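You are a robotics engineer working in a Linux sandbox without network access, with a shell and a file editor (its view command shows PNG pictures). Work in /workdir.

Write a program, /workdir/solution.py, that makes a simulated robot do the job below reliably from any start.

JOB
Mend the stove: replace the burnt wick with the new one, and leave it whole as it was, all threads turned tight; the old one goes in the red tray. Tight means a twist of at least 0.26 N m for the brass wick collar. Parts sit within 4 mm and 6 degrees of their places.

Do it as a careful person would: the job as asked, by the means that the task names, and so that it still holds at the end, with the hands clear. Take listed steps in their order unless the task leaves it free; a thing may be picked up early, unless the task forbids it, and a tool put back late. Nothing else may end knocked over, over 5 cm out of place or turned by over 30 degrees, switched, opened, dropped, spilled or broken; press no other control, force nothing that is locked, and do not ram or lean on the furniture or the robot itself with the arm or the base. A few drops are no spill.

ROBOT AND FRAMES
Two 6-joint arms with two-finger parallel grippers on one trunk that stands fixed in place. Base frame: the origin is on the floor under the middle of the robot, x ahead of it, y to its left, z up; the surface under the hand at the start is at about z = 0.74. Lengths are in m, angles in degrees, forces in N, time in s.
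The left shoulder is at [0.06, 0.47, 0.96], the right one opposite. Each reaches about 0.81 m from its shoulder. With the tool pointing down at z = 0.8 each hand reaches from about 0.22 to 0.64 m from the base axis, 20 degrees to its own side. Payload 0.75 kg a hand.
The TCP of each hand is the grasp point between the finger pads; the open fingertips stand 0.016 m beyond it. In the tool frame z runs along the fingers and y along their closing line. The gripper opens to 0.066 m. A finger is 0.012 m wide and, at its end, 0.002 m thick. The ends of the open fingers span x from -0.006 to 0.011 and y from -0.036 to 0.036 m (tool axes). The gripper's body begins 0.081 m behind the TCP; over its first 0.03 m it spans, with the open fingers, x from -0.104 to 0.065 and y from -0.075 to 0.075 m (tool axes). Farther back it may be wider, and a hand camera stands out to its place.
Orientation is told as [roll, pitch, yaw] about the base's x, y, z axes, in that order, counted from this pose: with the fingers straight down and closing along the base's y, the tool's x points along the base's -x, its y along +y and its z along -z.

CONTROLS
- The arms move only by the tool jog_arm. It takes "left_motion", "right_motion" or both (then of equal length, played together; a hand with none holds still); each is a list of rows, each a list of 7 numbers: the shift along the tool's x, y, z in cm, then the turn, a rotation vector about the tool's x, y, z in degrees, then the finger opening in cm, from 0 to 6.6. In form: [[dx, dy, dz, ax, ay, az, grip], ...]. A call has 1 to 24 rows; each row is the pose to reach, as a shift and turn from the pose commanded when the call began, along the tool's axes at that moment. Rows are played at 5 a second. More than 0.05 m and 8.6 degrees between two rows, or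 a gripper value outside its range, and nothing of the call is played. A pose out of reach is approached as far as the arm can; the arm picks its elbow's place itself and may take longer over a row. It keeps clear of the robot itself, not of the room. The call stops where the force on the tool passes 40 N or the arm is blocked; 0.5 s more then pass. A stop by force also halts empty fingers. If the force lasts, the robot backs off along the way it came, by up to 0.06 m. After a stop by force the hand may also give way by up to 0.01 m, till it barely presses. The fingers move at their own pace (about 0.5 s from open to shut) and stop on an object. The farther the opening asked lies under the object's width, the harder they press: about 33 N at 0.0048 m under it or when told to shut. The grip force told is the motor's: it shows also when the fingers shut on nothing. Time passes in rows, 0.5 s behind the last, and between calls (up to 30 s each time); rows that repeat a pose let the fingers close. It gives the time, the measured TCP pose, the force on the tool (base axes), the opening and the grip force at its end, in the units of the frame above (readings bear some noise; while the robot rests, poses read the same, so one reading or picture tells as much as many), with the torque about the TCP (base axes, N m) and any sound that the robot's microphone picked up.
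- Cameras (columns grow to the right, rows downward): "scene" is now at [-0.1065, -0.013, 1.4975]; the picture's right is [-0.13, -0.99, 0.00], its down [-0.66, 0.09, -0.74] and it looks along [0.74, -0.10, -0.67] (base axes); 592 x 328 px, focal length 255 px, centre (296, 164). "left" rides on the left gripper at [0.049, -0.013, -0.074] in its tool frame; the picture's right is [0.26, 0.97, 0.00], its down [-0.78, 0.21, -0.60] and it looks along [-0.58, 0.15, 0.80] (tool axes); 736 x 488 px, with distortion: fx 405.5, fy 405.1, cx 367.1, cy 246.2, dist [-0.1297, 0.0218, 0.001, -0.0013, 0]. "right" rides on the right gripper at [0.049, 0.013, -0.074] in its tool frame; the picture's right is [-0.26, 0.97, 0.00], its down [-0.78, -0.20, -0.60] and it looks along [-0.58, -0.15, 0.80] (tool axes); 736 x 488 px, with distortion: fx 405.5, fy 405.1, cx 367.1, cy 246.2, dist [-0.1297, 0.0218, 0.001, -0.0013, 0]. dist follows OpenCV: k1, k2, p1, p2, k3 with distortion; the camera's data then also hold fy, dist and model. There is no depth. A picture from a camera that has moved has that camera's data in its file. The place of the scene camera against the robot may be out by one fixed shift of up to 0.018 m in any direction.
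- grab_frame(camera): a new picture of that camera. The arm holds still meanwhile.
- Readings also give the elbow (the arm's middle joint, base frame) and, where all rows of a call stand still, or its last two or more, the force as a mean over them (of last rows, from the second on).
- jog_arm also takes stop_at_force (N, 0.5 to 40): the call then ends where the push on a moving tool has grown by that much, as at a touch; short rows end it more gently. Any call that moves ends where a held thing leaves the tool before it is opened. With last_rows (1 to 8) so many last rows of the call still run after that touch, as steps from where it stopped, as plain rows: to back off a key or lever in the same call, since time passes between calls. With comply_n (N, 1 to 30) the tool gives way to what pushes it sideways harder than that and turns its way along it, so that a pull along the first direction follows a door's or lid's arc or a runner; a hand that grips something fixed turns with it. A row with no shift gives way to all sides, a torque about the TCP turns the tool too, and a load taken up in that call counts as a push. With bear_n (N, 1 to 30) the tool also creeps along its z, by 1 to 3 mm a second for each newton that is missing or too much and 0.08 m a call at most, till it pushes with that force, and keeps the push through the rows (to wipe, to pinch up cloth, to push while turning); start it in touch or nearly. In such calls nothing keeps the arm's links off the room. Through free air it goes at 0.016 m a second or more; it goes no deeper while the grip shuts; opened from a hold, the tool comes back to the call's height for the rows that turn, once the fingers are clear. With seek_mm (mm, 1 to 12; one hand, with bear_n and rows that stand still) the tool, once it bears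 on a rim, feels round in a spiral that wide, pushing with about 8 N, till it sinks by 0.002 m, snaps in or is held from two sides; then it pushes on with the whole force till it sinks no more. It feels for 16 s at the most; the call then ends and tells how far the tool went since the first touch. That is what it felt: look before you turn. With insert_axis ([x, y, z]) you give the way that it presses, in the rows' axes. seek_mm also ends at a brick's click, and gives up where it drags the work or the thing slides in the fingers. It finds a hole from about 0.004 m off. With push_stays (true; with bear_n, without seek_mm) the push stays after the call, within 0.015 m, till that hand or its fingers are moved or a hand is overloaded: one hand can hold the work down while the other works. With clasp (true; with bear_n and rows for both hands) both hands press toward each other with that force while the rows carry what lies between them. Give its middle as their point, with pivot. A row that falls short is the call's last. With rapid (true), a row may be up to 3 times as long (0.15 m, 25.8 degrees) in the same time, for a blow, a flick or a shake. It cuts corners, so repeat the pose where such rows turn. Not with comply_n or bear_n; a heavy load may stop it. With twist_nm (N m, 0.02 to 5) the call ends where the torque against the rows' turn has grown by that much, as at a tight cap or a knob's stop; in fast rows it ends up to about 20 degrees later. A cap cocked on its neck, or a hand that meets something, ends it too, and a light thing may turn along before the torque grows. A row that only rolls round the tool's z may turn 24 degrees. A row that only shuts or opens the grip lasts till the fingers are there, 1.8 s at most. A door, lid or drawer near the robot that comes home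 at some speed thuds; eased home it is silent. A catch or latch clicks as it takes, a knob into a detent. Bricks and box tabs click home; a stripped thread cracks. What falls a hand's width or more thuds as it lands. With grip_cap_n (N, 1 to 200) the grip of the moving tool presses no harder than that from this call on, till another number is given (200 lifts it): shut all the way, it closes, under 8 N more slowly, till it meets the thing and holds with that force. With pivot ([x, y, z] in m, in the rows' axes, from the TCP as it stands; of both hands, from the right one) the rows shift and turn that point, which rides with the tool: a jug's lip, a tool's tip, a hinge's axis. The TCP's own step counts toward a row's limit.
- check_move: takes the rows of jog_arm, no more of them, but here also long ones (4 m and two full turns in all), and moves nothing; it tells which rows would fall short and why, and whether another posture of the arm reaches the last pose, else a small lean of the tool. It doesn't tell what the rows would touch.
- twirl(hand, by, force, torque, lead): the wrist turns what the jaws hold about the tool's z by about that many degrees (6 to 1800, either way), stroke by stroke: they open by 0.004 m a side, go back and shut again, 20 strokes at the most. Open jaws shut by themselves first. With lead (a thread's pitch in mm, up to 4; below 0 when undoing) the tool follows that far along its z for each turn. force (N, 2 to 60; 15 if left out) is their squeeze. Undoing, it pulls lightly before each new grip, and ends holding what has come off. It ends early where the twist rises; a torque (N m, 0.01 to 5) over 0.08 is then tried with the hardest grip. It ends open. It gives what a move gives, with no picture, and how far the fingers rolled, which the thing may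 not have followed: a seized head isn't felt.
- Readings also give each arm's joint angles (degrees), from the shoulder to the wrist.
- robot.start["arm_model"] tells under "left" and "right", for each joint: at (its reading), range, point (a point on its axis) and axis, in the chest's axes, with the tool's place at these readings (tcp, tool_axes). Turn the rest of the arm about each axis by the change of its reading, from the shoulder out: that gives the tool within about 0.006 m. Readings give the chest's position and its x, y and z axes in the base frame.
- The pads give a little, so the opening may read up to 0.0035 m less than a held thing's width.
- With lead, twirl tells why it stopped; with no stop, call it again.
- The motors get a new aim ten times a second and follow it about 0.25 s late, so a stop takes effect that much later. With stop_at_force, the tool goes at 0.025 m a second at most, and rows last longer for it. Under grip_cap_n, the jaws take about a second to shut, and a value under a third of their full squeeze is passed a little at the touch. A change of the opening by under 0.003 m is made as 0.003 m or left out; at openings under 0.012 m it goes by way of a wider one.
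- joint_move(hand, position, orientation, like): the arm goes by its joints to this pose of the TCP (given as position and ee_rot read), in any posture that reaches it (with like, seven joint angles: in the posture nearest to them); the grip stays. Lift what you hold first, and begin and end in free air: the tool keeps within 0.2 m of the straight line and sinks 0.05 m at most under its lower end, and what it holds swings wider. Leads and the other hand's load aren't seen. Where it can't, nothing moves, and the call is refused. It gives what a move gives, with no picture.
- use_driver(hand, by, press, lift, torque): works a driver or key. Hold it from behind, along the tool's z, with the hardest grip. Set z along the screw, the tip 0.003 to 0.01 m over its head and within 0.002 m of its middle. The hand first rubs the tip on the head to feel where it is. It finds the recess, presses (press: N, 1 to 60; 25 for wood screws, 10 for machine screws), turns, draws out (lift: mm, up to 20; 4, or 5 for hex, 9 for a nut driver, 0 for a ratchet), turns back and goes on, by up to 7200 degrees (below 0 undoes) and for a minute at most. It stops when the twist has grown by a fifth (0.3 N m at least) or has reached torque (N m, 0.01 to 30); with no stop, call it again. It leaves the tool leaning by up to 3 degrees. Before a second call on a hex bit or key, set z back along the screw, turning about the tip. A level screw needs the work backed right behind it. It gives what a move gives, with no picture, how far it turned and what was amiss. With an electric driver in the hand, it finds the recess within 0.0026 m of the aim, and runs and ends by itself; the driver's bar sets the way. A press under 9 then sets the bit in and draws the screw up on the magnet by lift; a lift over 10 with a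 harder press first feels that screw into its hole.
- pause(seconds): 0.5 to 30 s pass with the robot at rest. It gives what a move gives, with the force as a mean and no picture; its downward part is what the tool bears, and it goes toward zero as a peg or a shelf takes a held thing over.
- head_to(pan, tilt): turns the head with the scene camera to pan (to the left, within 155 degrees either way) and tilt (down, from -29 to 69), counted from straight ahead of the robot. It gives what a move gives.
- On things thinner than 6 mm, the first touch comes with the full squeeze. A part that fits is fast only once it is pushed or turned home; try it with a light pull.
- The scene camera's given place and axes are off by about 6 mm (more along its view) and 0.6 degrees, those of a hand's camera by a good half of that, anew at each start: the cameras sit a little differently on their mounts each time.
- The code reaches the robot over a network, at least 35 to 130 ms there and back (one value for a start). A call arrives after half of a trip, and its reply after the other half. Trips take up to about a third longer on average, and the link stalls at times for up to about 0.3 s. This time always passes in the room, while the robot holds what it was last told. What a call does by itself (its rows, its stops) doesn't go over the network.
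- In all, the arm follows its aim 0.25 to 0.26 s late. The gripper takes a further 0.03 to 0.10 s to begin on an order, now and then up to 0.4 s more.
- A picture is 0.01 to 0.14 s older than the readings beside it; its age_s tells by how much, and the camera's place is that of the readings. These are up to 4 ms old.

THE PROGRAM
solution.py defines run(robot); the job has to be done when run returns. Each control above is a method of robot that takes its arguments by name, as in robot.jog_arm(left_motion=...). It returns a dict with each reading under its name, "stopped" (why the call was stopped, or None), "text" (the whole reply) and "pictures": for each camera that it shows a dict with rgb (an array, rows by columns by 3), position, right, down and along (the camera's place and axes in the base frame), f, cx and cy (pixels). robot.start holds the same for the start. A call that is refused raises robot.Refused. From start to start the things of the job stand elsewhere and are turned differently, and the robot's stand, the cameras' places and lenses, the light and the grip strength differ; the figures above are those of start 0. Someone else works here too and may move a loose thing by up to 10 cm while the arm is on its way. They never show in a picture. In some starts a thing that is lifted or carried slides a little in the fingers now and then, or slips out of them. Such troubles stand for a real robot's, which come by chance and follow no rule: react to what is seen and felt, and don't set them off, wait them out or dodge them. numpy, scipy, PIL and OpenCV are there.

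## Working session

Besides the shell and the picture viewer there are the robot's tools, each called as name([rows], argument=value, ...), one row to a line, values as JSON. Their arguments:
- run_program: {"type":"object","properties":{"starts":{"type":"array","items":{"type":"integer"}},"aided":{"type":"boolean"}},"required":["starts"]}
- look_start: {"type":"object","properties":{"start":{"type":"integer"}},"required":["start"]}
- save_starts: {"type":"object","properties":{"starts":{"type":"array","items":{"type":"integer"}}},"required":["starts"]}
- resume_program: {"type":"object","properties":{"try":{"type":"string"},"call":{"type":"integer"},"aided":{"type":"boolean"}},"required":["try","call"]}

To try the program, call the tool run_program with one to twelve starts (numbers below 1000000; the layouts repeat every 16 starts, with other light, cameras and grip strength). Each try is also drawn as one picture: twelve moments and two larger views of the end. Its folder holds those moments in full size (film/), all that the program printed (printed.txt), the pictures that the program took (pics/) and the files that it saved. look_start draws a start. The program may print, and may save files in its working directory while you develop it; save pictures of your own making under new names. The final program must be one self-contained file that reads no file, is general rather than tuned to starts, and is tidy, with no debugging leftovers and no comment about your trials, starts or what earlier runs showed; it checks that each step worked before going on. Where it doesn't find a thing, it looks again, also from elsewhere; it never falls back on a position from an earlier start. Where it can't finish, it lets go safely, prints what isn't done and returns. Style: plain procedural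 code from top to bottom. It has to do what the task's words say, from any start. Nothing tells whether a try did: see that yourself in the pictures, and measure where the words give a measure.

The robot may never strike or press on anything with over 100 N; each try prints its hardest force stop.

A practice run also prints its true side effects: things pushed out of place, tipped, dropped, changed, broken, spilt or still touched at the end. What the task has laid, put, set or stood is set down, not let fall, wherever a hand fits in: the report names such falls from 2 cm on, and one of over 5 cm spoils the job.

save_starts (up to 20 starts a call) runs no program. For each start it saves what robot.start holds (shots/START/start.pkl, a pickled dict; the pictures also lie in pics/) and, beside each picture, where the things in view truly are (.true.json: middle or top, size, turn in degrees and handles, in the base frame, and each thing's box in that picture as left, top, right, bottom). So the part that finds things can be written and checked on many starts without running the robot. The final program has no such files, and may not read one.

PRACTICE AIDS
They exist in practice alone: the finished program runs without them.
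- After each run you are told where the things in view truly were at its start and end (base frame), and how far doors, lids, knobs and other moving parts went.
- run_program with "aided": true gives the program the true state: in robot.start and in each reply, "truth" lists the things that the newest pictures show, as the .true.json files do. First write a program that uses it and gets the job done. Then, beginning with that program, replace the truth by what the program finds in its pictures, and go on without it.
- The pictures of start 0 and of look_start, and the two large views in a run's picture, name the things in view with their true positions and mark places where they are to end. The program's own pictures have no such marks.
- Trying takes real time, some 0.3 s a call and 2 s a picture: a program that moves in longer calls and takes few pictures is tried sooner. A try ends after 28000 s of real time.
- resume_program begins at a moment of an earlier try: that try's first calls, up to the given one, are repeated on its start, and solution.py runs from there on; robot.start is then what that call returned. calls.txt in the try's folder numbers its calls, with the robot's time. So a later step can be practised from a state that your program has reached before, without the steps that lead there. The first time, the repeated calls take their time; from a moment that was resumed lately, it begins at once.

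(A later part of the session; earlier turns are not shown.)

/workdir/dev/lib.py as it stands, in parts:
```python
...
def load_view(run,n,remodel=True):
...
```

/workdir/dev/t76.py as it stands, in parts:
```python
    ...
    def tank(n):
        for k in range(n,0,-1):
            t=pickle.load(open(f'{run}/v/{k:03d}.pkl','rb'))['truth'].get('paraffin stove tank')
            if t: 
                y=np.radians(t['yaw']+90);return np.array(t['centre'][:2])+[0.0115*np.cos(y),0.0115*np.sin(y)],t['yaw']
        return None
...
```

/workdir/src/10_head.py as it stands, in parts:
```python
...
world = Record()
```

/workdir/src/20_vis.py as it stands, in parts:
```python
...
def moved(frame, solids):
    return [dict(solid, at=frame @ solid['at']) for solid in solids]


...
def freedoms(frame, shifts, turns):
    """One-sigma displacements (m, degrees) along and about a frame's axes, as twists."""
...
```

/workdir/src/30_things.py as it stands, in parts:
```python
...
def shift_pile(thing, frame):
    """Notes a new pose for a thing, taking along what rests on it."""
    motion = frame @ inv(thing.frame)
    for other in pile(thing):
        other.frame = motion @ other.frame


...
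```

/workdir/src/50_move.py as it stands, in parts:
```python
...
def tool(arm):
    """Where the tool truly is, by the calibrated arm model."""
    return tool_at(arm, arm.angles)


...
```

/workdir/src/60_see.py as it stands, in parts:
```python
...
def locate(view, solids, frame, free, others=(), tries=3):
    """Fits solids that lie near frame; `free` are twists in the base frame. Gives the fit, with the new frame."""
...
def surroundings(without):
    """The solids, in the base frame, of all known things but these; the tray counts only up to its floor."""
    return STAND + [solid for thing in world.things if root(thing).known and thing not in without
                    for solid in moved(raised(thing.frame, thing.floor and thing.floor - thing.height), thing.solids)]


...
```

run_program(starts=[52,53,54,55,56,57,58,59,60,61,62,63], aided=false)

```text
start 52: the program ran to its end; ended at 948 s after 458 calls; force stops 0; side effects: none; picture: runs/036_start52/film.png
truly, at the start (base frame, m): new wick middle [0.459, 0.044, 0.763], turned -76.0 degrees; flame spreader middle [0.55, 0.3, 0.86], turned -90.0 degrees; burner cone middle [0.55, 0.3, 0.844], turned -90.0 degrees; stove chimney middle [0.55, 0.3, 0.85], turned -90.0 degrees; stove top plate middle [0.55, 0.3, 0.902], turned -90.0 degrees; iron pan rest middle [0.55, 0.3, 0.913], turned -90.0 degrees; stove scrap top [0.604, -0.051, 0.744], turned -88.0 degrees; paraffin stove tank middle [0.539, 0.301, 0.799], turned -90.0 degrees; red tray middle [0.604, -0.051, 0.755], turned -88.0 degrees
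truly, at the end (base frame, m): flame spreader middle [0.547, 0.298, 0.86], turned -93.0 degrees; burner cone middle [0.547, 0.298, 0.844], turned -96.0 degrees; stove chimney middle [0.548, 0.298, 0.85], turned -93.0 degrees; stove top plate middle [0.548, 0.298, 0.902], turned -91.0 degrees; iron pan rest middle [0.549, 0.3, 0.913], turned -93.0 degrees; burnt wick middle [0.602, -0.046, 0.767], turned -122.0 degrees; stove scrap top [0.604, -0.051, 0.744], turned -88.0 degrees; paraffin stove tank middle [0.536, 0.3, 0.799], turned -93.0 degrees
The stove is mended.

start 53: the program ran to its end; ended at 831 s after 405 calls; force stops 0; side effects: none; picture: runs/036_start53/film.png
truly, at the start (base frame, m): new wick middle [0.387, 0.225, 0.763], turned 14.0 degrees; flame spreader middle [0.55, 0.3, 0.86], turned -90.0 degrees; burner cone middle [0.55, 0.3, 0.844], turned -90.0 degrees; stove chimney middle [0.55, 0.3, 0.85], turned -90.0 degrees; stove top plate middle [0.55, 0.3, 0.902], turned -90.0 degrees; iron pan rest middle [0.55, 0.3, 0.913], turned -90.0 degrees; stove scrap top [0.547, 0.028, 0.744], turned 112.0 degrees; paraffin stove tank middle [0.538, 0.301, 0.799], turned -90.0 degrees
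truly, at the end (base frame, m): flame spreader middle [0.546, 0.298, 0.86], turned -96.0 degrees; burner cone middle [0.546, 0.297, 0.844], turned -95.0 degrees; stove chimney middle [0.546, 0.296, 0.85], turned -92.0 degrees; stove top plate middle [0.546, 0.297, 0.902], turned -91.0 degrees; iron pan rest middle [0.546, 0.298, 0.913], turned -94.0 degrees; burnt wick middle [0.545, 0.028, 0.767], turned -112.0 degrees; stove scrap top [0.548, 0.027, 0.744], turned 112.0 degrees; paraffin stove tank middle [0.534, 0.299, 0.799], turned -94.0 degrees
The stove is mended.

start 54: the program ran to its end; ended at 863 s after 431 calls; force stops 0; side effects: none; picture: runs/036_start54/film.png
truly, at the start (base frame, m): new wick middle [0.599, 0.053, 0.763], turned 166.0 degrees; flame spreader middle [0.55, 0.2, 0.86], turned -90.0 degrees; burner cone middle [0.55, 0.2, 0.844], turned -90.0 degrees; stove chimney middle [0.55, 0.2, 0.85], turned -90.0 degrees; stove top plate middle [0.55, 0.2, 0.902], turned -90.0 degrees; iron pan rest middle [0.55, 0.2, 0.913], turned -90.0 degrees; stove scrap top [0.536, -0.078, 0.744], turned -57.0 degrees; red tray middle [0.536, -0.078, 0.755], turned -57.0 degrees; paraffin stove tank middle [0.538, 0.201, 0.799], turned -90.0 degrees
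truly, at the end (base frame, m): flame spreader middle [0.55, 0.203, 0.86], turned -93.0 degrees; burner cone middle [0.552, 0.202, 0.844], turned -90.0 degrees; stove chimney middle [0.551, 0.202, 0.85], turned -92.0 degrees; stove top plate middle [0.551, 0.203, 0.902], turned -92.0 degrees; iron pan rest middle [0.551, 0.204, 0.913], turned -92.0 degrees; burnt wick middle [0.532, -0.072, 0.767], turned -82.0 degrees; stove scrap top [0.537, -0.078, 0.744], turned -57.0 degrees; paraffin stove tank middle [0.539, 0.203, 0.799], turned -94.0 degrees
The stove is mended.

start 55: the program ran to its end; ended at 1152 s after 527 calls; force stops 0; side effects: none; picture: runs/036_start55/film.png
truly, at the start (base frame, m): new wick middle [0.387, 0.021, 0.763], turned 65.0 degrees; flame spreader middle [0.55, 0.25, 0.86], turned -90.0 degrees; burner cone middle [0.55, 0.25, 0.844], turned -90.0 degrees; stove chimney middle [0.55, 0.25, 0.85], turned -90.0 degrees; stove top plate middle [0.55, 0.25, 0.902], turned -90.0 degrees; iron pan rest middle [0.55, 0.25, 0.913], turned -90.0 degrees; stove scrap top [0.575, -0.007, 0.744], turned 57.0 degrees; red tray middle [0.575, -0.007, 0.755], turned 57.0 degrees; paraffin stove tank middle [0.539, 0.251, 0.799], turned -90.0 degrees
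truly, at the end (base frame, m): flame spreader middle [0.55, 0.249, 0.86], turned 20.0 degrees; burner cone middle [0.551, 0.249, 0.844], turned -90.0 degrees; stove chimney middle [0.551, 0.248, 0.85], turned -90.0 degrees; stove top plate middle [0.55, 0.249, 0.902], turned -102.0 degrees; iron pan rest middle [0.55, 0.25, 0.913], turned -90.0 degrees; burnt wick middle [0.577, -0.009, 0.767], turned -81.0 degrees; stove scrap top [0.577, -0.008, 0.744], turned 57.0 degrees; paraffin stove tank middle [0.539, 0.251, 0.799], turned -90.0 degrees
Trying again: the top plate slipped out of the fingers.
Trying again: the flame spreader slipped out of the fingers.
Trying again: the fingers did not close on the flame spreader as they should.
Trying again: the flame spreader slipped out of the fingers.
The stove is mended.

start 56: the program ran to its end; ended at 932 s after 460 calls; force stops 0; side effects: none; picture: runs/036_start56/film.png
truly, at the start (base frame, m): new wick middle [0.348, 0.071, 0.763], turned -36.0 degrees; flame spreader middle [0.55, 0.3, 0.86], turned -90.0 degrees; burner cone middle [0.55, 0.3, 0.844], turned -90.0 degrees; stove chimney middle [0.55, 0.3, 0.85], turned -90.0 degrees; stove top plate middle [0.55, 0.3, 0.902], turned -90.0 degrees; iron pan rest middle [0.55, 0.3, 0.913], turned -90.0 degrees; stove scrap top [0.552, 0.035, 0.744], turned -113.0 degrees; red tray middle [0.552, 0.035, 0.755], turned -113.0 degrees
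truly, at the end (base frame, m): flame spreader middle [0.545, 0.297, 0.86], turned -97.0 degrees; burner cone middle [0.545, 0.299, 0.844], turned -99.0 degrees; stove chimney middle [0.546, 0.297, 0.85], turned -95.0 degrees; stove top plate middle [0.546, 0.298, 0.902], turned -95.0 degrees; iron pan rest middle [0.547, 0.299, 0.913], turned -96.0 degrees; burnt wick middle [0.551, 0.034, 0.767], turned -118.0 degrees; stove scrap top [0.55, 0.036, 0.744], turned -113.0 degrees; paraffin stove tank middle [0.533, 0.3, 0.799], turned -97.0 degrees
The stove is mended.

start 57: the program ran to its end; ended at 910 s after 464 calls; force stops 0; side effects: none; picture: runs/036_start57/film.png
truly, at the start (base frame, m): new wick middle [0.398, 0.026, 0.763], turned 147.0 degrees; flame spreader middle [0.55, 0.2, 0.86], turned -90.0 degrees; burner cone middle [0.55, 0.2, 0.844], turned -90.0 degrees; stove chimney middle [0.55, 0.2, 0.85], turned -90.0 degrees; stove top plate middle [0.55, 0.2, 0.902], turned -90.0 degrees; iron pan rest middle [0.55, 0.2, 0.913], turned -90.0 degrees; stove scrap top [0.581, 0.015, 0.744], turned 88.0 degrees; paraffin stove tank middle [0.539, 0.201, 0.799], turned -90.0 degrees; red tray middle [0.581, 0.015, 0.755], turned 88.0 degrees
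truly, at the end (base frame, m): flame spreader middle [0.546, 0.197, 0.86], turned -95.0 degrees; burner cone middle [0.546, 0.197, 0.844], turned -93.0 degrees; stove chimney middle [0.546, 0.197, 0.85], turned -96.0 degrees; stove top plate middle [0.547, 0.197, 0.902], turned -94.0 degrees; iron pan rest middle [0.546, 0.197, 0.913], turned -95.0 degrees; burnt wick middle [0.58, 0.014, 0.767], turned -100.0 degrees; stove scrap top [0.581, 0.015, 0.744], turned 88.0 degrees; paraffin stove tank middle [0.533, 0.2, 0.799], turned -95.0 degrees
The stove is mended.

start 58: the program ran to its end; ended at 869 s after 431 calls; force stops 0; side effects: none; picture: runs/036_start58/film.png
truly, at the start (base frame, m): new wick middle [0.398, -0.048, 0.763], turned 166.0 degrees; flame spreader middle [0.55, 0.25, 0.86], turned -90.0 degrees; burner cone middle [0.55, 0.25, 0.844], turned -90.0 degrees; stove chimney middle [0.55, 0.25, 0.85], turned -90.0 degrees; stove top plate middle [0.55, 0.25, 0.902], turned -90.0 degrees; iron pan rest middle [0.55, 0.25, 0.913], turned -90.0 degrees; stove scrap top [0.527, -0.009, 0.744], turned -120.0 degrees; red tray middle [0.527, -0.009, 0.755], turned -120.0 degrees; paraffin stove tank middle [0.539, 0.251, 0.799], turned -90.0 degrees
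truly, at the end (base frame, m): flame spreader middle [0.55, 0.249, 0.86], turned -89.0 degrees; burner cone middle [0.551, 0.248, 0.844], turned -84.0 degrees; stove chimney middle [0.549, 0.249, 0.85], turned -90.0 degrees; stove top plate middle [0.549, 0.251, 0.902], turned -94.0 degrees; iron pan rest middle [0.55, 0.25, 0.913], turned -90.0 degrees; burnt wick middle [0.527, -0.011, 0.767], turned -116.0 degrees; stove scrap top [0.527, -0.009, 0.744], turned -120.0 degrees; paraffin stove tank middle [0.538, 0.251, 0.799], turned -91.0 degrees
The stove is mended.

start 59: the program ran to its end; ended at 922 s after 455 calls; force stops 0; side effects: none; picture: runs/036_start59/film.png
truly, at the start (base frame, m): new wick middle [0.413, -0.036, 0.763], turned -50.0 degrees; flame spreader middle [0.55, 0.2, 0.86], turned -90.0 degrees; burner cone middle [0.55, 0.2, 0.844], turned -90.0 degrees; stove chimney middle [0.55, 0.2, 0.85], turned -90.0 degrees; stove top plate middle [0.55, 0.2, 0.902], turned -90.0 degrees; iron pan rest middle [0.55, 0.2, 0.913], turned -90.0 degrees; stove scrap top [0.583, -0.153, 0.744], turned -79.0 degrees; red tray middle [0.583, -0.153, 0.755], turned -79.0 degrees; paraffin stove tank middle [0.539, 0.201, 0.799], turned -90.0 degrees
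truly, at the end (base frame, m): flame spreader middle [0.549, 0.199, 0.86], turned -93.0 degrees; burner cone middle [0.55, 0.199, 0.844], turned -88.0 degrees; stove chimney middle [0.548, 0.198, 0.85], turned -91.0 degrees; stove top plate middle [0.547, 0.198, 0.902], turned -92.0 degrees; iron pan rest middle [0.547, 0.199, 0.913], turned -92.0 degrees; burnt wick middle [0.585, -0.152, 0.767], turned -152.0 degrees; stove scrap top [0.583, -0.153, 0.744], turned -79.0 degrees; paraffin stove tank middle [0.537, 0.2, 0.799], turned -92.0 degrees
The stove is mended.

start 60: the program ran to its end; ended at 961 s after 476 calls; force stops 0; side effects: none; picture: runs/036_start60/film.png
truly, at the start (base frame, m): new wick middle [0.529, -0.108, 0.763], turned -30.0 degrees; flame spreader middle [0.55, 0.15, 0.86], turned -90.0 degrees; burner cone middle [0.55, 0.15, 0.844], turned -90.0 degrees; stove chimney middle [0.55, 0.15, 0.85], turned -90.0 degrees; stove top plate middle [0.55, 0.15, 0.902], turned -90.0 degrees; iron pan rest middle [0.55, 0.15, 0.913], turned -90.0 degrees; stove scrap top [0.373, -0.14, 0.744], turned 45.0 degrees; red tray middle [0.373, -0.14, 0.755], turned 45.0 degrees; paraffin stove tank middle [0.539, 0.151, 0.799], turned -90.0 degrees
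truly, at the end (base frame, m): flame spreader middle [0.548, 0.153, 0.86], turned -90.0 degrees; burner cone middle [0.548, 0.153, 0.844], turned -88.0 degrees; stove chimney middle [0.548, 0.154, 0.85], turned -88.0 degrees; stove top plate middle [0.549, 0.154, 0.902], turned -89.0 degrees; iron pan rest middle [0.55, 0.154, 0.913], turned -90.0 degrees; burnt wick middle [0.374, -0.142, 0.767], turned -119.0 degrees; stove scrap top [0.374, -0.14, 0.744], turned 45.0 degrees
The stove is mended.

start 61: the program ran to its end; ended at 949 s after 438 calls; force stops 0; side effects: none; picture: runs/036_start61/film.png
truly, at the start (base frame, m): new wick middle [0.582, 0.095, 0.763], turned 59.0 degrees; burner cone middle [0.55, 0.25, 0.844], turned -90.0 degrees; stove chimney middle [0.55, 0.25, 0.85], turned -90.0 degrees; stove top plate middle [0.55, 0.25, 0.902], turned -90.0 degrees; iron pan rest middle [0.55, 0.25, 0.913], turned -90.0 degrees; stove scrap top [0.377, 0.055, 0.744], turned -91.0 degrees; red tray middle [0.377, 0.055, 0.755], turned -91.0 degrees; paraffin stove tank middle [0.539, 0.251, 0.799], turned -90.0 degrees
truly, at the end (base frame, m): flame spreader middle [0.543, 0.246, 0.86], turned -96.0 degrees; burner cone middle [0.543, 0.247, 0.844], turned -96.0 degrees; stove chimney middle [0.543, 0.247, 0.85], turned -96.0 degrees; stove top plate middle [0.544, 0.248, 0.902], turned -97.0 degrees; iron pan rest middle [0.544, 0.249, 0.913], turned -95.0 degrees; burnt wick middle [0.379, 0.053, 0.767], turned -123.0 degrees; stove scrap top [0.378, 0.055, 0.744], turned -91.0 degrees; paraffin stove tank middle [0.532, 0.248, 0.799], turned -96.0 degrees
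Trying again: the pan rest is not where it should be.
The stove is mended.

start 62: the program ran to its end; ended at 927 s after 435 calls; force stops 0; side effects: none; picture: runs/036_start62/film.png
truly, at the start (base frame, m): new wick middle [0.506, 0.081, 0.763], turned -32.0 degrees; flame spreader middle [0.55, 0.3, 0.86], turned -90.0 degrees; burner cone middle [0.55, 0.3, 0.844], turned -90.0 degrees; stove chimney middle [0.55, 0.3, 0.85], turned -90.0 degrees; stove top plate middle [0.55, 0.3, 0.902], turned -90.0 degrees; iron pan rest middle [0.55, 0.3, 0.913], turned -90.0 degrees; stove scrap top [0.351, 0.054, 0.744], turned -48.0 degrees
truly, at the end (base frame, m): flame spreader middle [0.549, 0.3, 0.86], turned -86.0 degrees; burner cone middle [0.55, 0.299, 0.844], turned -90.0 degrees; stove chimney middle [0.549, 0.3, 0.85], turned -90.0 degrees; stove top plate middle [0.548, 0.301, 0.902], turned -97.0 degrees; iron pan rest middle [0.547, 0.302, 0.913], turned -90.0 degrees; burnt wick middle [0.35, 0.056, 0.767], turned -127.0 degrees; stove scrap top [0.352, 0.054, 0.744], turned -48.0 degrees; paraffin stove tank middle [0.538, 0.301, 0.799], turned -91.0 degrees
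Trying again: the top plate slipped out of the fingers.
Trying again: the top plate slipped out of the fingers.
Trying again: the new wick is not where it should be.
The stove is mended.

start 63: the program ran to its end; ended at 976 s after 453 calls; force stops 0; side effects: none; picture: runs/036_start63/film.png
truly, at the start (base frame, m): new wick middle [0.612, 0.061, 0.763], turned -50.0 degrees; flame spreader middle [0.6, 0.25, 0.86], turned -90.0 degrees; burner cone middle [0.6, 0.25, 0.844], turned -90.0 degrees; stove chimney middle [0.6, 0.25, 0.85], turned -90.0 degrees; stove top plate middle [0.6, 0.25, 0.902], turned -90.0 degrees; iron pan rest middle [0.6, 0.25, 0.913], turned -90.0 degrees; stove scrap top [0.388, 0.103, 0.744], turned 79.0 degrees; red tray middle [0.388, 0.103, 0.755], turned 79.0 degrees; paraffin stove tank middle [0.588, 0.251, 0.799], turned -90.0 degrees
truly, at the end (base frame, m): flame spreader middle [0.599, 0.249, 0.86], turned -89.0 degrees; burner cone middle [0.599, 0.251, 0.844], turned -89.0 degrees; stove chimney middle [0.597, 0.249, 0.85], turned -89.0 degrees; stove top plate middle [0.596, 0.249, 0.902], turned -174.0 degrees; iron pan rest middle [0.597, 0.249, 0.913], turned -90.0 degrees; burnt wick middle [0.389, 0.103, 0.767], turned -107.0 degrees; stove scrap top [0.389, 0.102, 0.744], turned 79.0 degrees; paraffin stove tank middle [0.587, 0.251, 0.799], turned -90.0 degrees
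Trying again: the top plate slipped out of the fingers.
Trying again: the chimney slipped out of the fingers.
The stove is mended.
```

View /workdir/runs/036_start55/film.png

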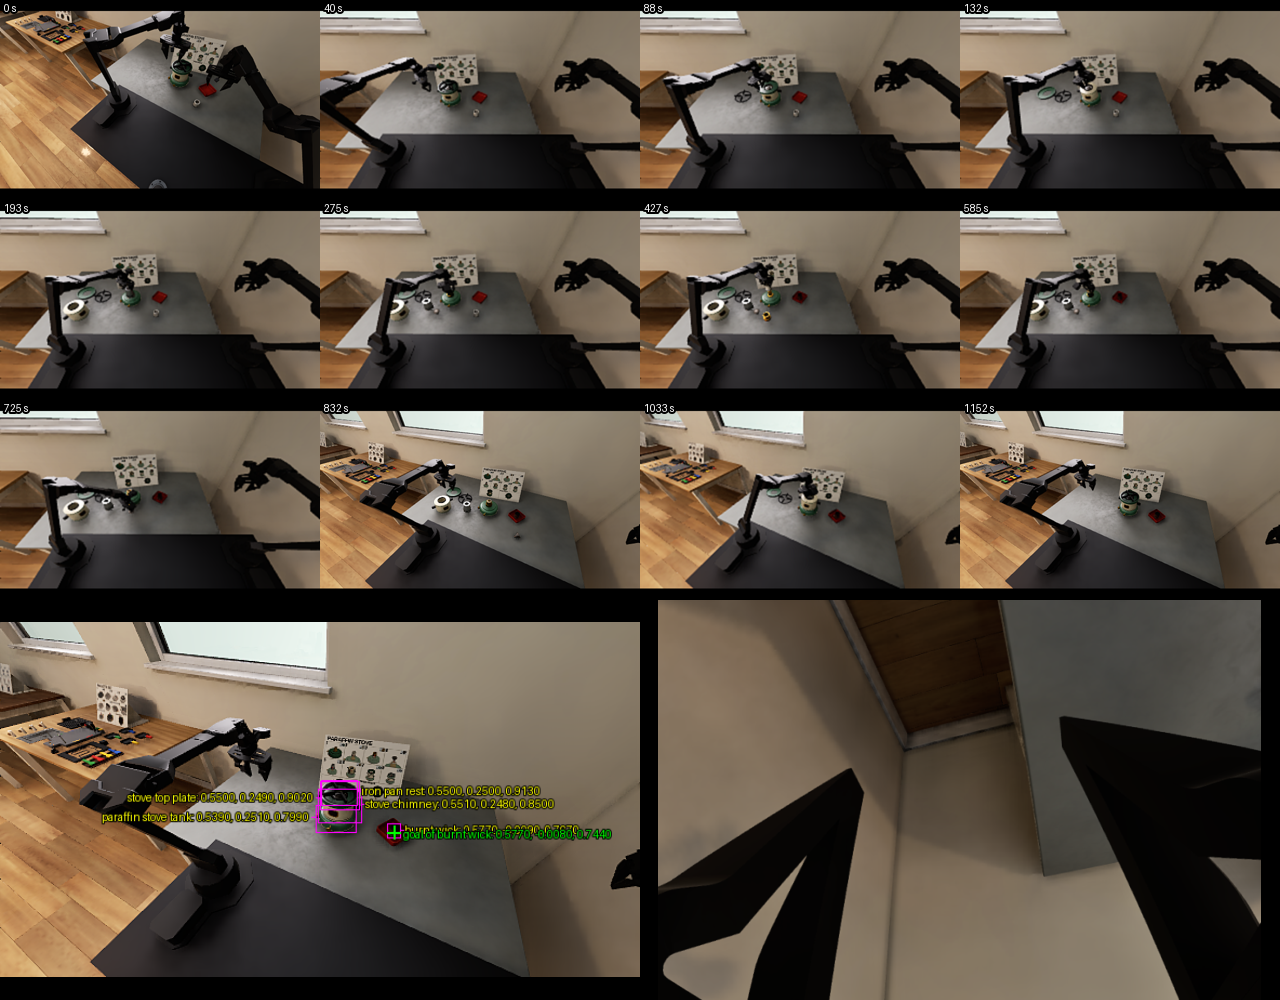

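```bash
cd /workdir; ls runs/036_start63/film runs/036_start63 | head -30; ls runs/036_start63/pics/*.png | tail -n 30 | tr '\n' ' '; cat dev/t32.py
```

```text
runs/036_start63:
calls.txt
film
film.png
pics
printed.txt
solution.py

runs/036_start63/film:
00_0s.png
01_43s.png
02_80s.png
03_108s.png
04_159s.png
05_226s.png
06_315s.png
07_438s.png
08_608s.png
09_714s.png
10_851s.png
11_976s.png
runs/036_start63/pics/291_left.png runs/036_start63/pics/299_left.png runs/036_start63/pics/312_left.png runs/036_start63/pics/321_left.png runs/036_start63/pics/336_left.png runs/036_start63/pics/346_left.png runs/036_start63/pics/359_left.png runs/036_start63/pics/362_left.png runs/036_start63/pics/369_left.png runs/036_start63/pics/382_left.png runs/036_start63/pics/384_left.png runs/036_start63/pics/392_left.png runs/036_start63/pics/407_left.png runs/036_start63/pics/408_left.png runs/036_start63/pics/410_left.png runs/036_start63/pics/420_left.png runs/036_start63/pics/423_left.png runs/036_start63/pics/425_left.png runs/036_start63/pics/437_left.png runs/036_start63/pics/451_left.png runs/036_start63/pics/453_left.png runs/036_start63/pics/454_left.png runs/036_start63/pics/456_left.png runs/036_start63/pics/469_left.png runs/036_start63/pics/477_left.png runs/036_start63/pics/478_left.png runs/036_start63/pics/481_left.png runs/036_start63/pics/492_left.png runs/036_start63/pics/504_left.png runs/036_start63/pics/505_left.png exec(open('/workdir/dev/lib.py').read())
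for run in sys.argv[1:]:
    fs=sorted(glob.glob(f'/workdir/runs/{run}/v/*.pkl'));T={}
    for f in fs[-12:]:
        for k,x in pickle.load(open(f,'rb'))['truth'].items():
            if 'centre' in x and 'goal' not in k: T[k]=x
    g=lambda n: next((x for k,x in T.items() if n in k),None)
    tank=g('tank');a=np.radians(tank['yaw']+90);ax=np.array(tank['centre'][:2])+np.array([np.cos(a)*0.0118+np.sin(a)*0.001,np.sin(a)*0.0118-np.cos(a)*0.001])
    print(run,'tank',(ax*1000).round(1),tank['yaw'],' '.join(f"{n}:{((np.array(g(n)['centre'][:2])-ax)*1000).round(0)}{'' if n not in('chimney','pan rest') else round((g(n)['yaw']-tank['yaw']+45)%90-45)}" for n in('new wick','spreader','cone','chimney','top plate','pan rest') if g(n)))
```

```bash
cd /workdir; export OMP_NUM_THREADS=1 OPENBLAS_NUM_THREADS=1; python dev/t32.py $(ls runs | grep -E '^02[34]_') 2>&1 | cut -c1-200; cat > dev/t77.py <<'EOF'
# how well does a distant view give the offset of the top parts from the tank (truly 0 in the calibration views)
exec(open('/workdir/dev/lib.py').read())
out=[]
for run in sorted(glob.glob('/workdir/runs/02[345]_*'))[int(sys.argv[1])::2]:
    run=run.split('/')[-1]
    ns=[int(l.split()[1]) for l in open(f'/workdir/runs/{run}/dbg.txt') if l.strip().startswith('look')][:8]
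    load_view(run,8);A=world.arms['left'];cal=(A.offsets.copy(),A.shift.copy(),A.mount.copy());tank=world.tank.frame.copy();table=world.table
    if not A.calibrated: continue
    for n in range(3,8):
        v=load_view(run,n);A=world.arms['left'];A.offsets,A.shift,A.mount=cal;world.table=table
        v['pose']=tool(A)@A.mount;shift_pile(world.tank,tank);w=world
        res=[]
        for things in ([w.tank],[w.chimney],[w.plate],[w.rest],[w.plate,w.rest]):
            so=[s for t in things for s in moved(inv(tank)@t.frame,t.solids)]
            r=locate(v,so,tank,freedoms(tank,(0.003,0.003,0.0001),(0.01,0.01,2)),surroundings(things));res.append(np.r_[(r['frame']-tank)[:2,3]*1000,r['share']])
        out.append((n,np.array(res)))
pickle.dump(out,open(f'/tmp/o{sys.argv[1]}.pkl','wb'))
EOF
(python dev/t77.py 0 & python dev/t77.py 1; wait); python - <<'EOF'
import pickle,numpy as np
np.set_printoptions(precision=2,suppress=True,linewidth=170)
o=pickle.load(open('/tmp/o0.pkl','rb'))+pickle.load(open('/tmp/o1.pkl','rb'))
for n in range(3,8):
    a=np.array([r for k,r in o if k==n]);d=a[:,1:,:2]-a[:,:1,:2]
    print(n,len(a),'mean',d.mean(0).ravel(),'sd',d.std(0).ravel(),'share',a[:,:,2].mean(0))
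EOF
```

```text
023_start10 tank [548.8 249.8] -91.0 new wick:[0. 0.] spreader:[-1.  0.] cone:[-2.  0.] chimney:[-1. -1.]0 top plate:[0. 1.] pan rest:[0. 1.]1
023_start11 tank [542.6 195.6] -97.0 new wick:[-1.  0.] spreader:[1. 0.] cone:[2. 0.] chimney:[ 1. -1.]2 top plate:[ 1. -1.] pan rest:[2. 0.]1
023_start12 tank [542.3 144.5] -68.0 new wick:[ -13. -252.] spreader:[-146.   99.] cone:[-73. 186.] chimney:[-133.  410.]36 top plate:[ 88. 486.] pan rest:[ 65. 274.]17
023_start13 tank [548.8 248.8] -91.0 new wick:[ 1. -1.] spreader:[0. 0.] cone:[-1.  1.] chimney:[0. 1.]-1 top plate:[-1.  1.] pan rest:[0. 2.]-1
023_start14 tank [548.8 298.6] -92.0 new wick:[-1.  0.] spreader:[-1.  0.] cone:[0. 0.] chimney:[ 1. -1.]2 top plate:[ 2. -1.] pan rest:[3. 0.]1
023_start15 tank [598.7 251.2] -94.0 new wick:[-1. -0.] spreader:[ 0. -1.] cone:[ 1. -0.] chimney:[ 1. -1.]-1 top plate:[ 2. -1.] pan rest:[ 3. -1.]0
023_start4 tank [548.7 299. ] -95.0 new wick:[-144.  -86.] spreader:[0. 0.] cone:[0. 1.] chimney:[1. 0.]4 top plate:[ 1. -1.] pan rest:[ 2. -1.]1
023_start5 tank [546.7 297.2] -94.0 new wick:[-1. -0.] spreader:[-1. -1.] cone:[-1. -0.] chimney:[-1. -0.]1 top plate:[ 0. -0.] pan rest:[-1. -0.]0
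023_start6 tank [545.7 197. ] -95.0 new wick:[-2.  0.] spreader:[0. 1.] cone:[ 0. -1.] chimney:[ 1. -1.]0 top plate:[2. 0.] pan rest:[3. 0.]1
023_start7 tank [549.8 250. ] -90.0 new wick:[-163. -229.] spreader:[0. 0.] cone:[0. 0.] chimney:[0. 0.]0 top plate:[0. 0.] pan rest:[0. 0.]0
023_start8 tank [549.8 299.8] -91.0 new wick:[0. 0.] spreader:[0. 0.] cone:[-1.  1.] chimney:[ 0. -1.]1 top plate:[0. 0.] pan rest:[ 0. -2.]0
023_start9 tank [547.8 198.6] -92.0 new wick:[ 0. -1.] spreader:[ 0. -1.] cone:[ 0. -1.] chimney:[ 1. -1.]2 top plate:[1. 1.] pan rest:[0. 2.]2
024_start16 tank [550.8 149.8] -91.0 new wick:[0. 1.] spreader:[-1.  1.] cone:[0. 0.] chimney:[ 1. -1.]2 top plate:[2. 0.] pan rest:[ 3. -1.]1
024_start17 tank [547.7 248. ] -95.0 new wick:[-1.  0.] spreader:[ 0. -1.] cone:[ 0. -2.] chimney:[ 1. -1.]1 top plate:[ 2. -2.] pan rest:[ 3. -2.]0
024_start18 tank [545.7 250. ] -95.0 new wick:[0. 1.] spreader:[1. 0.] cone:[1. 1.] chimney:[1. 0.]0 top plate:[ 3. -1.] pan rest:[4. 0.]0
024_start19 tank [549.8 199.8] -91.0 new wick:[ 0. -1.] spreader:[-2.  0.] cone:[-2.  0.] chimney:[0. 0.]-1 top plate:[0. 1.] pan rest:[0. 1.]1
024_start20 tank [546.7 298.2] -94.0 new wick:[-1. -0.] spreader:[-1.  1.] cone:[-1.  1.] chimney:[0. 1.]1 top plate:[1. 2.] pan rest:[2. 1.]2
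024_start21 tank [550.8 299.6] -92.0 new wick:[0. 0.] spreader:[0. 0.] cone:[1. 0.] chimney:[1. 0.]2 top plate:[1. 1.] pan rest:[1. 2.]1
024_start22 tank [546.7 196. ] -95.0 new wick:[-1.  1.] spreader:[0. 0.] cone:[0. 1.] chimney:[0. 1.]1 top plate:[1. 2.] pan rest:[2. 2.]2
024_start23 tank [552.8 251.6] -92.0 new wick:[ 0. -1.] spreader:[0. 0.] cone:[-2.  1.] chimney:[-1.  0.]-2 top plate:[-2.  1.] pan rest:[0. 0.]0
024_start24 tank [550.8 300. ] -90.0 new wick:[ 0. -1.] spreader:[-2.  0.] cone:[-2.  1.] chimney:[-2.  0.]1 top plate:[-3.  1.] pan rest:[-3.  2.]1
024_start25 tank [547.7 198.4] -93.0 new wick:[-1.  1.] spreader:[-2.  1.] cone:[-2.  1.] chimney:[ 1. -0.]-1 top plate:[2. 1.] pan rest:[3. 1.]2
024_start26 tank [548.8 249.6] -92.0 new wick:[ 0. -1.] spreader:[ 0. -1.] cone:[-1.  0.] chimney:[1. 0.]1 top plate:[1. 0.] pan rest:[3. 0.]1
024_start27 tank [551.8 199.8] -91.0 new wick:[ 0. -1.] spreader:[0. 1.] cone:[-1.  1.] chimney:[1. 0.]1 top plate:[1. 1.] pan rest:[2. 2.]1Traceback (most recent call last):
  File "/workdir/dev/t77.py", line 6, in <module>
    ns=[int(l.split()[1]) for l in open(f'/workdir/runs/{run}/dbg.txt') if l.strip().startswith('look')][:8]
        ~~~^^^^^^^^^^^^^^
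ValueError: invalid literal for int() with base 10: 'collar,.)'
Traceback (most recent call last):
  File "/workdir/dev/t77.py", line 6, in <module>
    ns=[int(l.split()[1]) for l in open(f'/workdir/runs/{run}/dbg.txt') if l.strip().startswith('look')][:8]
        ~~~^^^^^^^^^^^^^^
ValueError: invalid literal for int() with base 10: '->'
Traceback (most recent call last):
  File "<stdin>", line 3, in <module>
TypeError: unsupported operand type(s) for +: 'dict' and 'dict'
```

```bash
cd /workdir && cmp solution.py dev/final_036.py && cat src/*.py | cmp - solution.py && echo same && python dev/lint.py solution.py; wc -l solution.py src/*.py; ls; cat dev/t77.py
```

```text
same
unused top ['run']
attrs never read set()
  2104 solution.py
    35 src/10_head.py
   329 src/20_vis.py
   169 src/30_things.py
    44 src/40_kin.py
   306 src/50_move.py
   520 src/60_see.py
   206 src/65_plan.py
   302 src/70_carry.py
   193 src/80_job.py
  4208 total
dev
old
pics
runs
shots
solution.py
src
src_023
src_025
src_026
src_031
start0
# how well does a distant view give the offset of the top parts from the tank (truly 0 in the calibration views)
exec(open('/workdir/dev/lib.py').read())
out=[]
for run in sorted(glob.glob('/workdir/runs/02[345]_*'))[int(sys.argv[1])::2]:
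    run=run.split('/')[-1]
    ns=[int(l.split()[1]) for l in open(f'/workdir/runs/{run}/dbg.txt') if l.strip().startswith('look')][:8]
    load_view(run,8);A=world.arms['left'];cal=(A.offsets.copy(),A.shift.copy(),A.mount.copy());tank=world.tank.frame.copy();table=world.table
    if not A.calibrated: continue
    for n in range(3,8):
        v=load_view(run,n);A=world.arms['left'];A.offsets,A.shift,A.mount=cal;world.table=table
        v['pose']=tool(A)@A.mount;shift_pile(world.tank,tank);w=world
        res=[]
        for things in ([w.tank],[w.chimney],[w.plate],[w.rest],[w.plate,w.rest]):
            so=[s for t in things for s in moved(inv(tank)@t.frame,t.solids)]
            r=locate(v,so,tank,freedoms(tank,(0.003,0.003,0.0001),(0.01,0.01,2)),surroundings(things));res.append(np.r_[(r['frame']-tank)[:2,3]*1000,r['share']])
        out.append((n,np.array(res)))
pickle.dump(out,open(f'/tmp/o{sys.argv[1]}.pkl','wb'))
```

```bash
cd /workdir && cat src/80_job.py
```

```text
# ---------------------------------------------------------------- the collar

WRIST_END = 160     # degrees that the wrist turns either way in a stroke
TIGHT = 0.26        # N m that the collar needs
TWIST = 0.36        # N m that it is given


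def collar_height():
    """How far the collar stands above the place where its thread is home."""
    return world.collar.frame[2, 3] - world.table - world.collar.seat


def over_collar(yaw):
    collar = world.collar
    return hand_pose(apply(collar.frame, (0, 0, collar.top.height - collar.seat)), yaw)


def measure_collar(arm):
    """Measures the tank and the collar each on its own, as the collar has some play on its thread."""
    view, tank, collar = look(arm), world.tank, world.collar
    observe_standing(view, tank)
    collar.on = None
    tank_seen = observe_standing(view, tank, 0.002)
    collar.on = tank
    if not observe(view, collar, 0.002, (2, 2, 0)):
        lose(collar if tank_seen else tank, fallen=bool(tank_seen))
        raise Trouble('the collar is not where it was')
    centre_on_guide(collar)


def grip_collar(arm, wrist):
    """Takes the collar anew, with the wrist's axis on its own and the wrist turned anticlockwise by so much."""
    collar = world.collar
    if arm.held:
        let_go(arm)
    else:
        collar.on, collar.fallen = world.tank, False
        centre_on_guide(collar)
        heading = heading_to(arm, collar.frame[:3, 3])
        go_to_rest(other_arm(arm))
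        arm.opening = collar.top.opening
        travel(arm, backed(over_collar(heading), STANDOFF))
        measure_collar(arm)
        come_in(arm, over_collar(heading))
    roll(arm, wrist - arm.side * arm.aim[5])
    measure_collar(arm)
    move(arm, over_collar(bearing(-tool_at(arm, arm.aim)[:3, 0])))
    settle(arm, 0.001)
    take(arm, collar, collar.top)


def collar_is_free(arm):
    """Pulls lightly on the held collar; it stays up only if it comes without the tank."""
    start, collar, tank = tool(arm), world.collar, world.tank
    move(arm, raised(start, 0.018), step=0.004)
    collar.on, standing = None, tank.frame
    observe(look(arm), tank, (0.002, 0.002, 0.004), (0.5, 0.5, 0))
    free = tool(arm)[2, 3] - start[2, 3] - max(tank.frame[2, 3] - standing[2, 3], 0) > 0.0065
    shift_pile(tank, standing)
    collar.on = tank
    if not free:
        move(arm, start, step=0.004)
    return free


def unscrew_collar(arm):
    """Turns the collar off its thread and lifts it; the hand presses at first so that the tank stays put."""
    for stroke in range(9):
        grip_collar(arm, -WRIST_END)
        last_turn = collar_height() > THREAD - 0.001 or stroke > 2
        if stroke == 0:
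            press(arm, 10)
            roll(arm, 18, step=3)
            if abs(arm.torque[2]) > 0.4:
                raise GiveUp('the collar does not come loose')
            press(arm, 0)
        roll(arm, WRIST_END - arm.side * arm.aim[5], step=15)
        if last_turn and collar_is_free(arm):
            return lift_off(arm)
    raise GiveUp('the collar does not come off its thread')


def run_collar_down(arm):
    """Turns the collar down its thread till it meets its seat; gives the torque that friction alone showed."""
    friction = []
    for _ in range(8):
        grip_collar(arm, WRIST_END)
        height = collar_height()
        press(arm, 5)
        if not roll(arm, -2 * WRIST_END, step=14 if height > 0.0035 else 7, twist_nm=0.15):
            friction.append(arm.torque[2])
        elif height < 0.0035:
            return np.median(friction) if friction else 0.12
    raise Trouble('the collar does not run down its thread')


def tighten_collar(arm, friction):
    """Tightens the collar in small steps, pressing so that the tank stays put; grips anew where it slips."""
    best = 0
    for count, wrist in enumerate((20, 55, 5, 40, -10)):
        grip_collar(arm, wrist)
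        press(arm, 12)
        twists = [0]
        while len(twists) < 14 and twists[-1] > max(twists) - 0.12 and best < TWIST:
            roll(arm, -2)
            twists.append(arm.torque[2] - friction)
            best = max(best, min(twists[-2:]))
        roll(arm, 2)
        if best >= TWIST - 0.015 * count:
            break
    let_go(arm)
    back_out(arm)
    measure_collar(arm)
    if best < TIGHT + 0.03 or collar_height() > 0.0025:
        raise Trouble(f'the collar is not tight (it took {best:.2f} N m)')


def screw_collar_on(arm):
    for _ in range(5):
        try:
            fit_over(world.collar, world.new_wick)
            return tighten_collar(arm, run_collar_down(arm))
        except Trouble as trouble:
            print(f'Trying again: {trouble}.')
    raise GiveUp('the collar could not be turned tight')


# ---------------------------------------------------------------- the job

def get_ready():
    """Finds the things, and calibrates the arm that is nearer to the stove."""
    survey()
    rough = world.tank.frame[:3, 3].copy()
    world.worker = nearest_arm(world.tank)
    world.far_edge = rough[0] + 0.17
    calibrate(world.worker)
    world.head_error = np.r_[(world.tank.frame[:3, 3] - rough)[:2], 0]
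    for thing in (world.tray, world.new_wick):
        shift_pile(thing, pose(world.head_error) @ thing.frame)
    for part in [world.spreader, world.collar] + world.covers[1:]:
        choose_park(part)


def mend_stove(to_do):
    """Does the job, striking each stage off the list as it is done."""
    w = world
    get_ready()
    for part in reversed([w.collar] + w.covers):
        bring(part)
    to_do.pop(0)
    bring(w.old_wick, w.tray)
    to_do.pop(0)
    bring(w.new_wick, w.tank)
    to_do.pop(0)
    screw_collar_on(w.worker)
    to_do.pop(0)
    bring(w.spreader, w.tank)
    for under, part in zip(w.covers, w.covers[1:]):
        fit_over(part, under)
    to_do.pop(0)


def stand_back(arm):
    """Leaves what the hand holds on the table, or on its thread, and gets the hand clear."""
    try:
        if arm.held and arm.held.on is None:
            put_aside(arm)
    except (Trouble, GiveUp) as trouble:
        print(f'While putting a part aside: {trouble}.')
    try:
        if arm.held and arm.held.on is None:
            move(arm, raised(tool(arm), world.table - extent(arm.held, arm.held.frame)[3]), stop_at_force=10)
        if arm.held:
            let_go(arm)
            back_out(arm)
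        go_to_rest(arm)
    except (Trouble, GiveUp) as trouble:
        print(f'While standing back: {trouble}.')


def run(robot):
    vars(world).update(robot=robot, table=0.74, far_edge=0.76, head_error=np.zeros(3), parks={}, knocks=0)
    world.arms = {hand: new_arm(robot.start, hand) for hand in ('left', 'right')}
    describe_things()
    to_do = ['taking the stove apart', 'putting the burnt wick in the red tray', 'fitting the new wick',
             'screwing the collar tight', 'putting the stove together']
    try:
        mend_stove(to_do)
    except (Trouble, GiveUp) as trouble:
        print(f'Stopped: {trouble}.')
    for arm in sorted(world.arms.values(), key=lambda arm: arm.held is None):
        stand_back(arm)
    print('Not done: ' + ', '.join(to_do) + '.' if to_do else 'The stove is mended.')
```

```bash
cd /workdir && export OMP_NUM_THREADS=1 OPENBLAS_NUM_THREADS=1 && sed -i '/ns=\[int/d' dev/t77.py && cat dev/lib.py && (timeout 550 python dev/t77.py 0 > /tmp/l0.txt 2>&1 & timeout 550 python dev/t77.py 1 > /tmp/l1.txt 2>&1; wait); tail -5 /tmp/l0.txt /tmp/l1.txt; ls -la /tmp/o0.pkl /tmp/o1.pkl
```

```text
import glob,pickle,time,sys,json
for _f in sorted(glob.glob('/workdir/src/[1-8]*.py')): exec(compile(open(_f).read(),_f,'exec'))
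np.set_printoptions(precision=4,suppress=True,linewidth=170)
def overlay(view,solids,frame=np.eye(4),others=(),img=None,scale=1,col=(255,0,255),gamma=0.7,gap=4):
    if img is None: img=cv2.resize((255*(view['rgb']/255)**gamma).astype('uint8'),None,fx=scale,fy=scale,interpolation=cv2.INTER_CUBIC)
    if solids:
        pts,n,st=visible_edges(view,*seen_from(view,frame,solids,list(others)),gap)
        for u in project(view,pts): cv2.circle(img,tuple(np.round(((u+0.5)*scale-0.5)*16).astype(int)),12,col,-1,cv2.LINE_AA,4)
    return img
def sheet(imgs,out='/workdir/pics/m.png',cols=2):
    h=max(i.shape[0] for i in imgs);w=max(i.shape[1] for i in imgs);rows=(len(imgs)+cols-1)//cols
    W=np.zeros((h*rows,w*cols,3),'uint8')
    for k,i in enumerate(imgs): W[(k//cols)*h:(k//cols)*h+i.shape[0],(k%cols)*w:(k%cols)*w+i.shape[1]]=i
    cv2.imwrite(out,W[...,::-1])
def fmt(T): return f"{(T[:3,3]*1000).round(1)} {turn_of(T).round(1)}"
import io,types
class _U(pickle.Unpickler):
    def find_class(s,m,n): return Record if n=='Record' else super().find_class(m,n)
def load_view(run,n,remodel=True):
    d=pickle.load(open(f'/workdir/runs/{run}/v/{n:03d}.pkl','rb'))
    describe_things();fresh={t.name:t for t in world.things}
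    vars(world).update(_U(io.BytesIO(d['world'])).load())
    if remodel:
        for t in world.things:
            for k in('solids','points','period','top','foot','lying'):
                if hasattr(fresh[t.name],k) and (k in('solids','points','period') or not hasattr(t,k)): setattr(t,k,getattr(fresh[t.name],k))
        for a in world.arms.values():
            if hasattr(a,'chain'): a.links=a.chain
    v=prepare(d['pic']);v.update(pose=d['pose'],cover=d['cover'],truth=d['truth'],hand=d['hand'],call=d['call']);return v
-rw-r--r-- 1 agent agent 13382 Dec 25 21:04 /tmp/o0.pkl
-rw-r--r-- 1 agent agent 13382 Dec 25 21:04 /tmp/o1.pkltail: option used in invalid context -- 5
```

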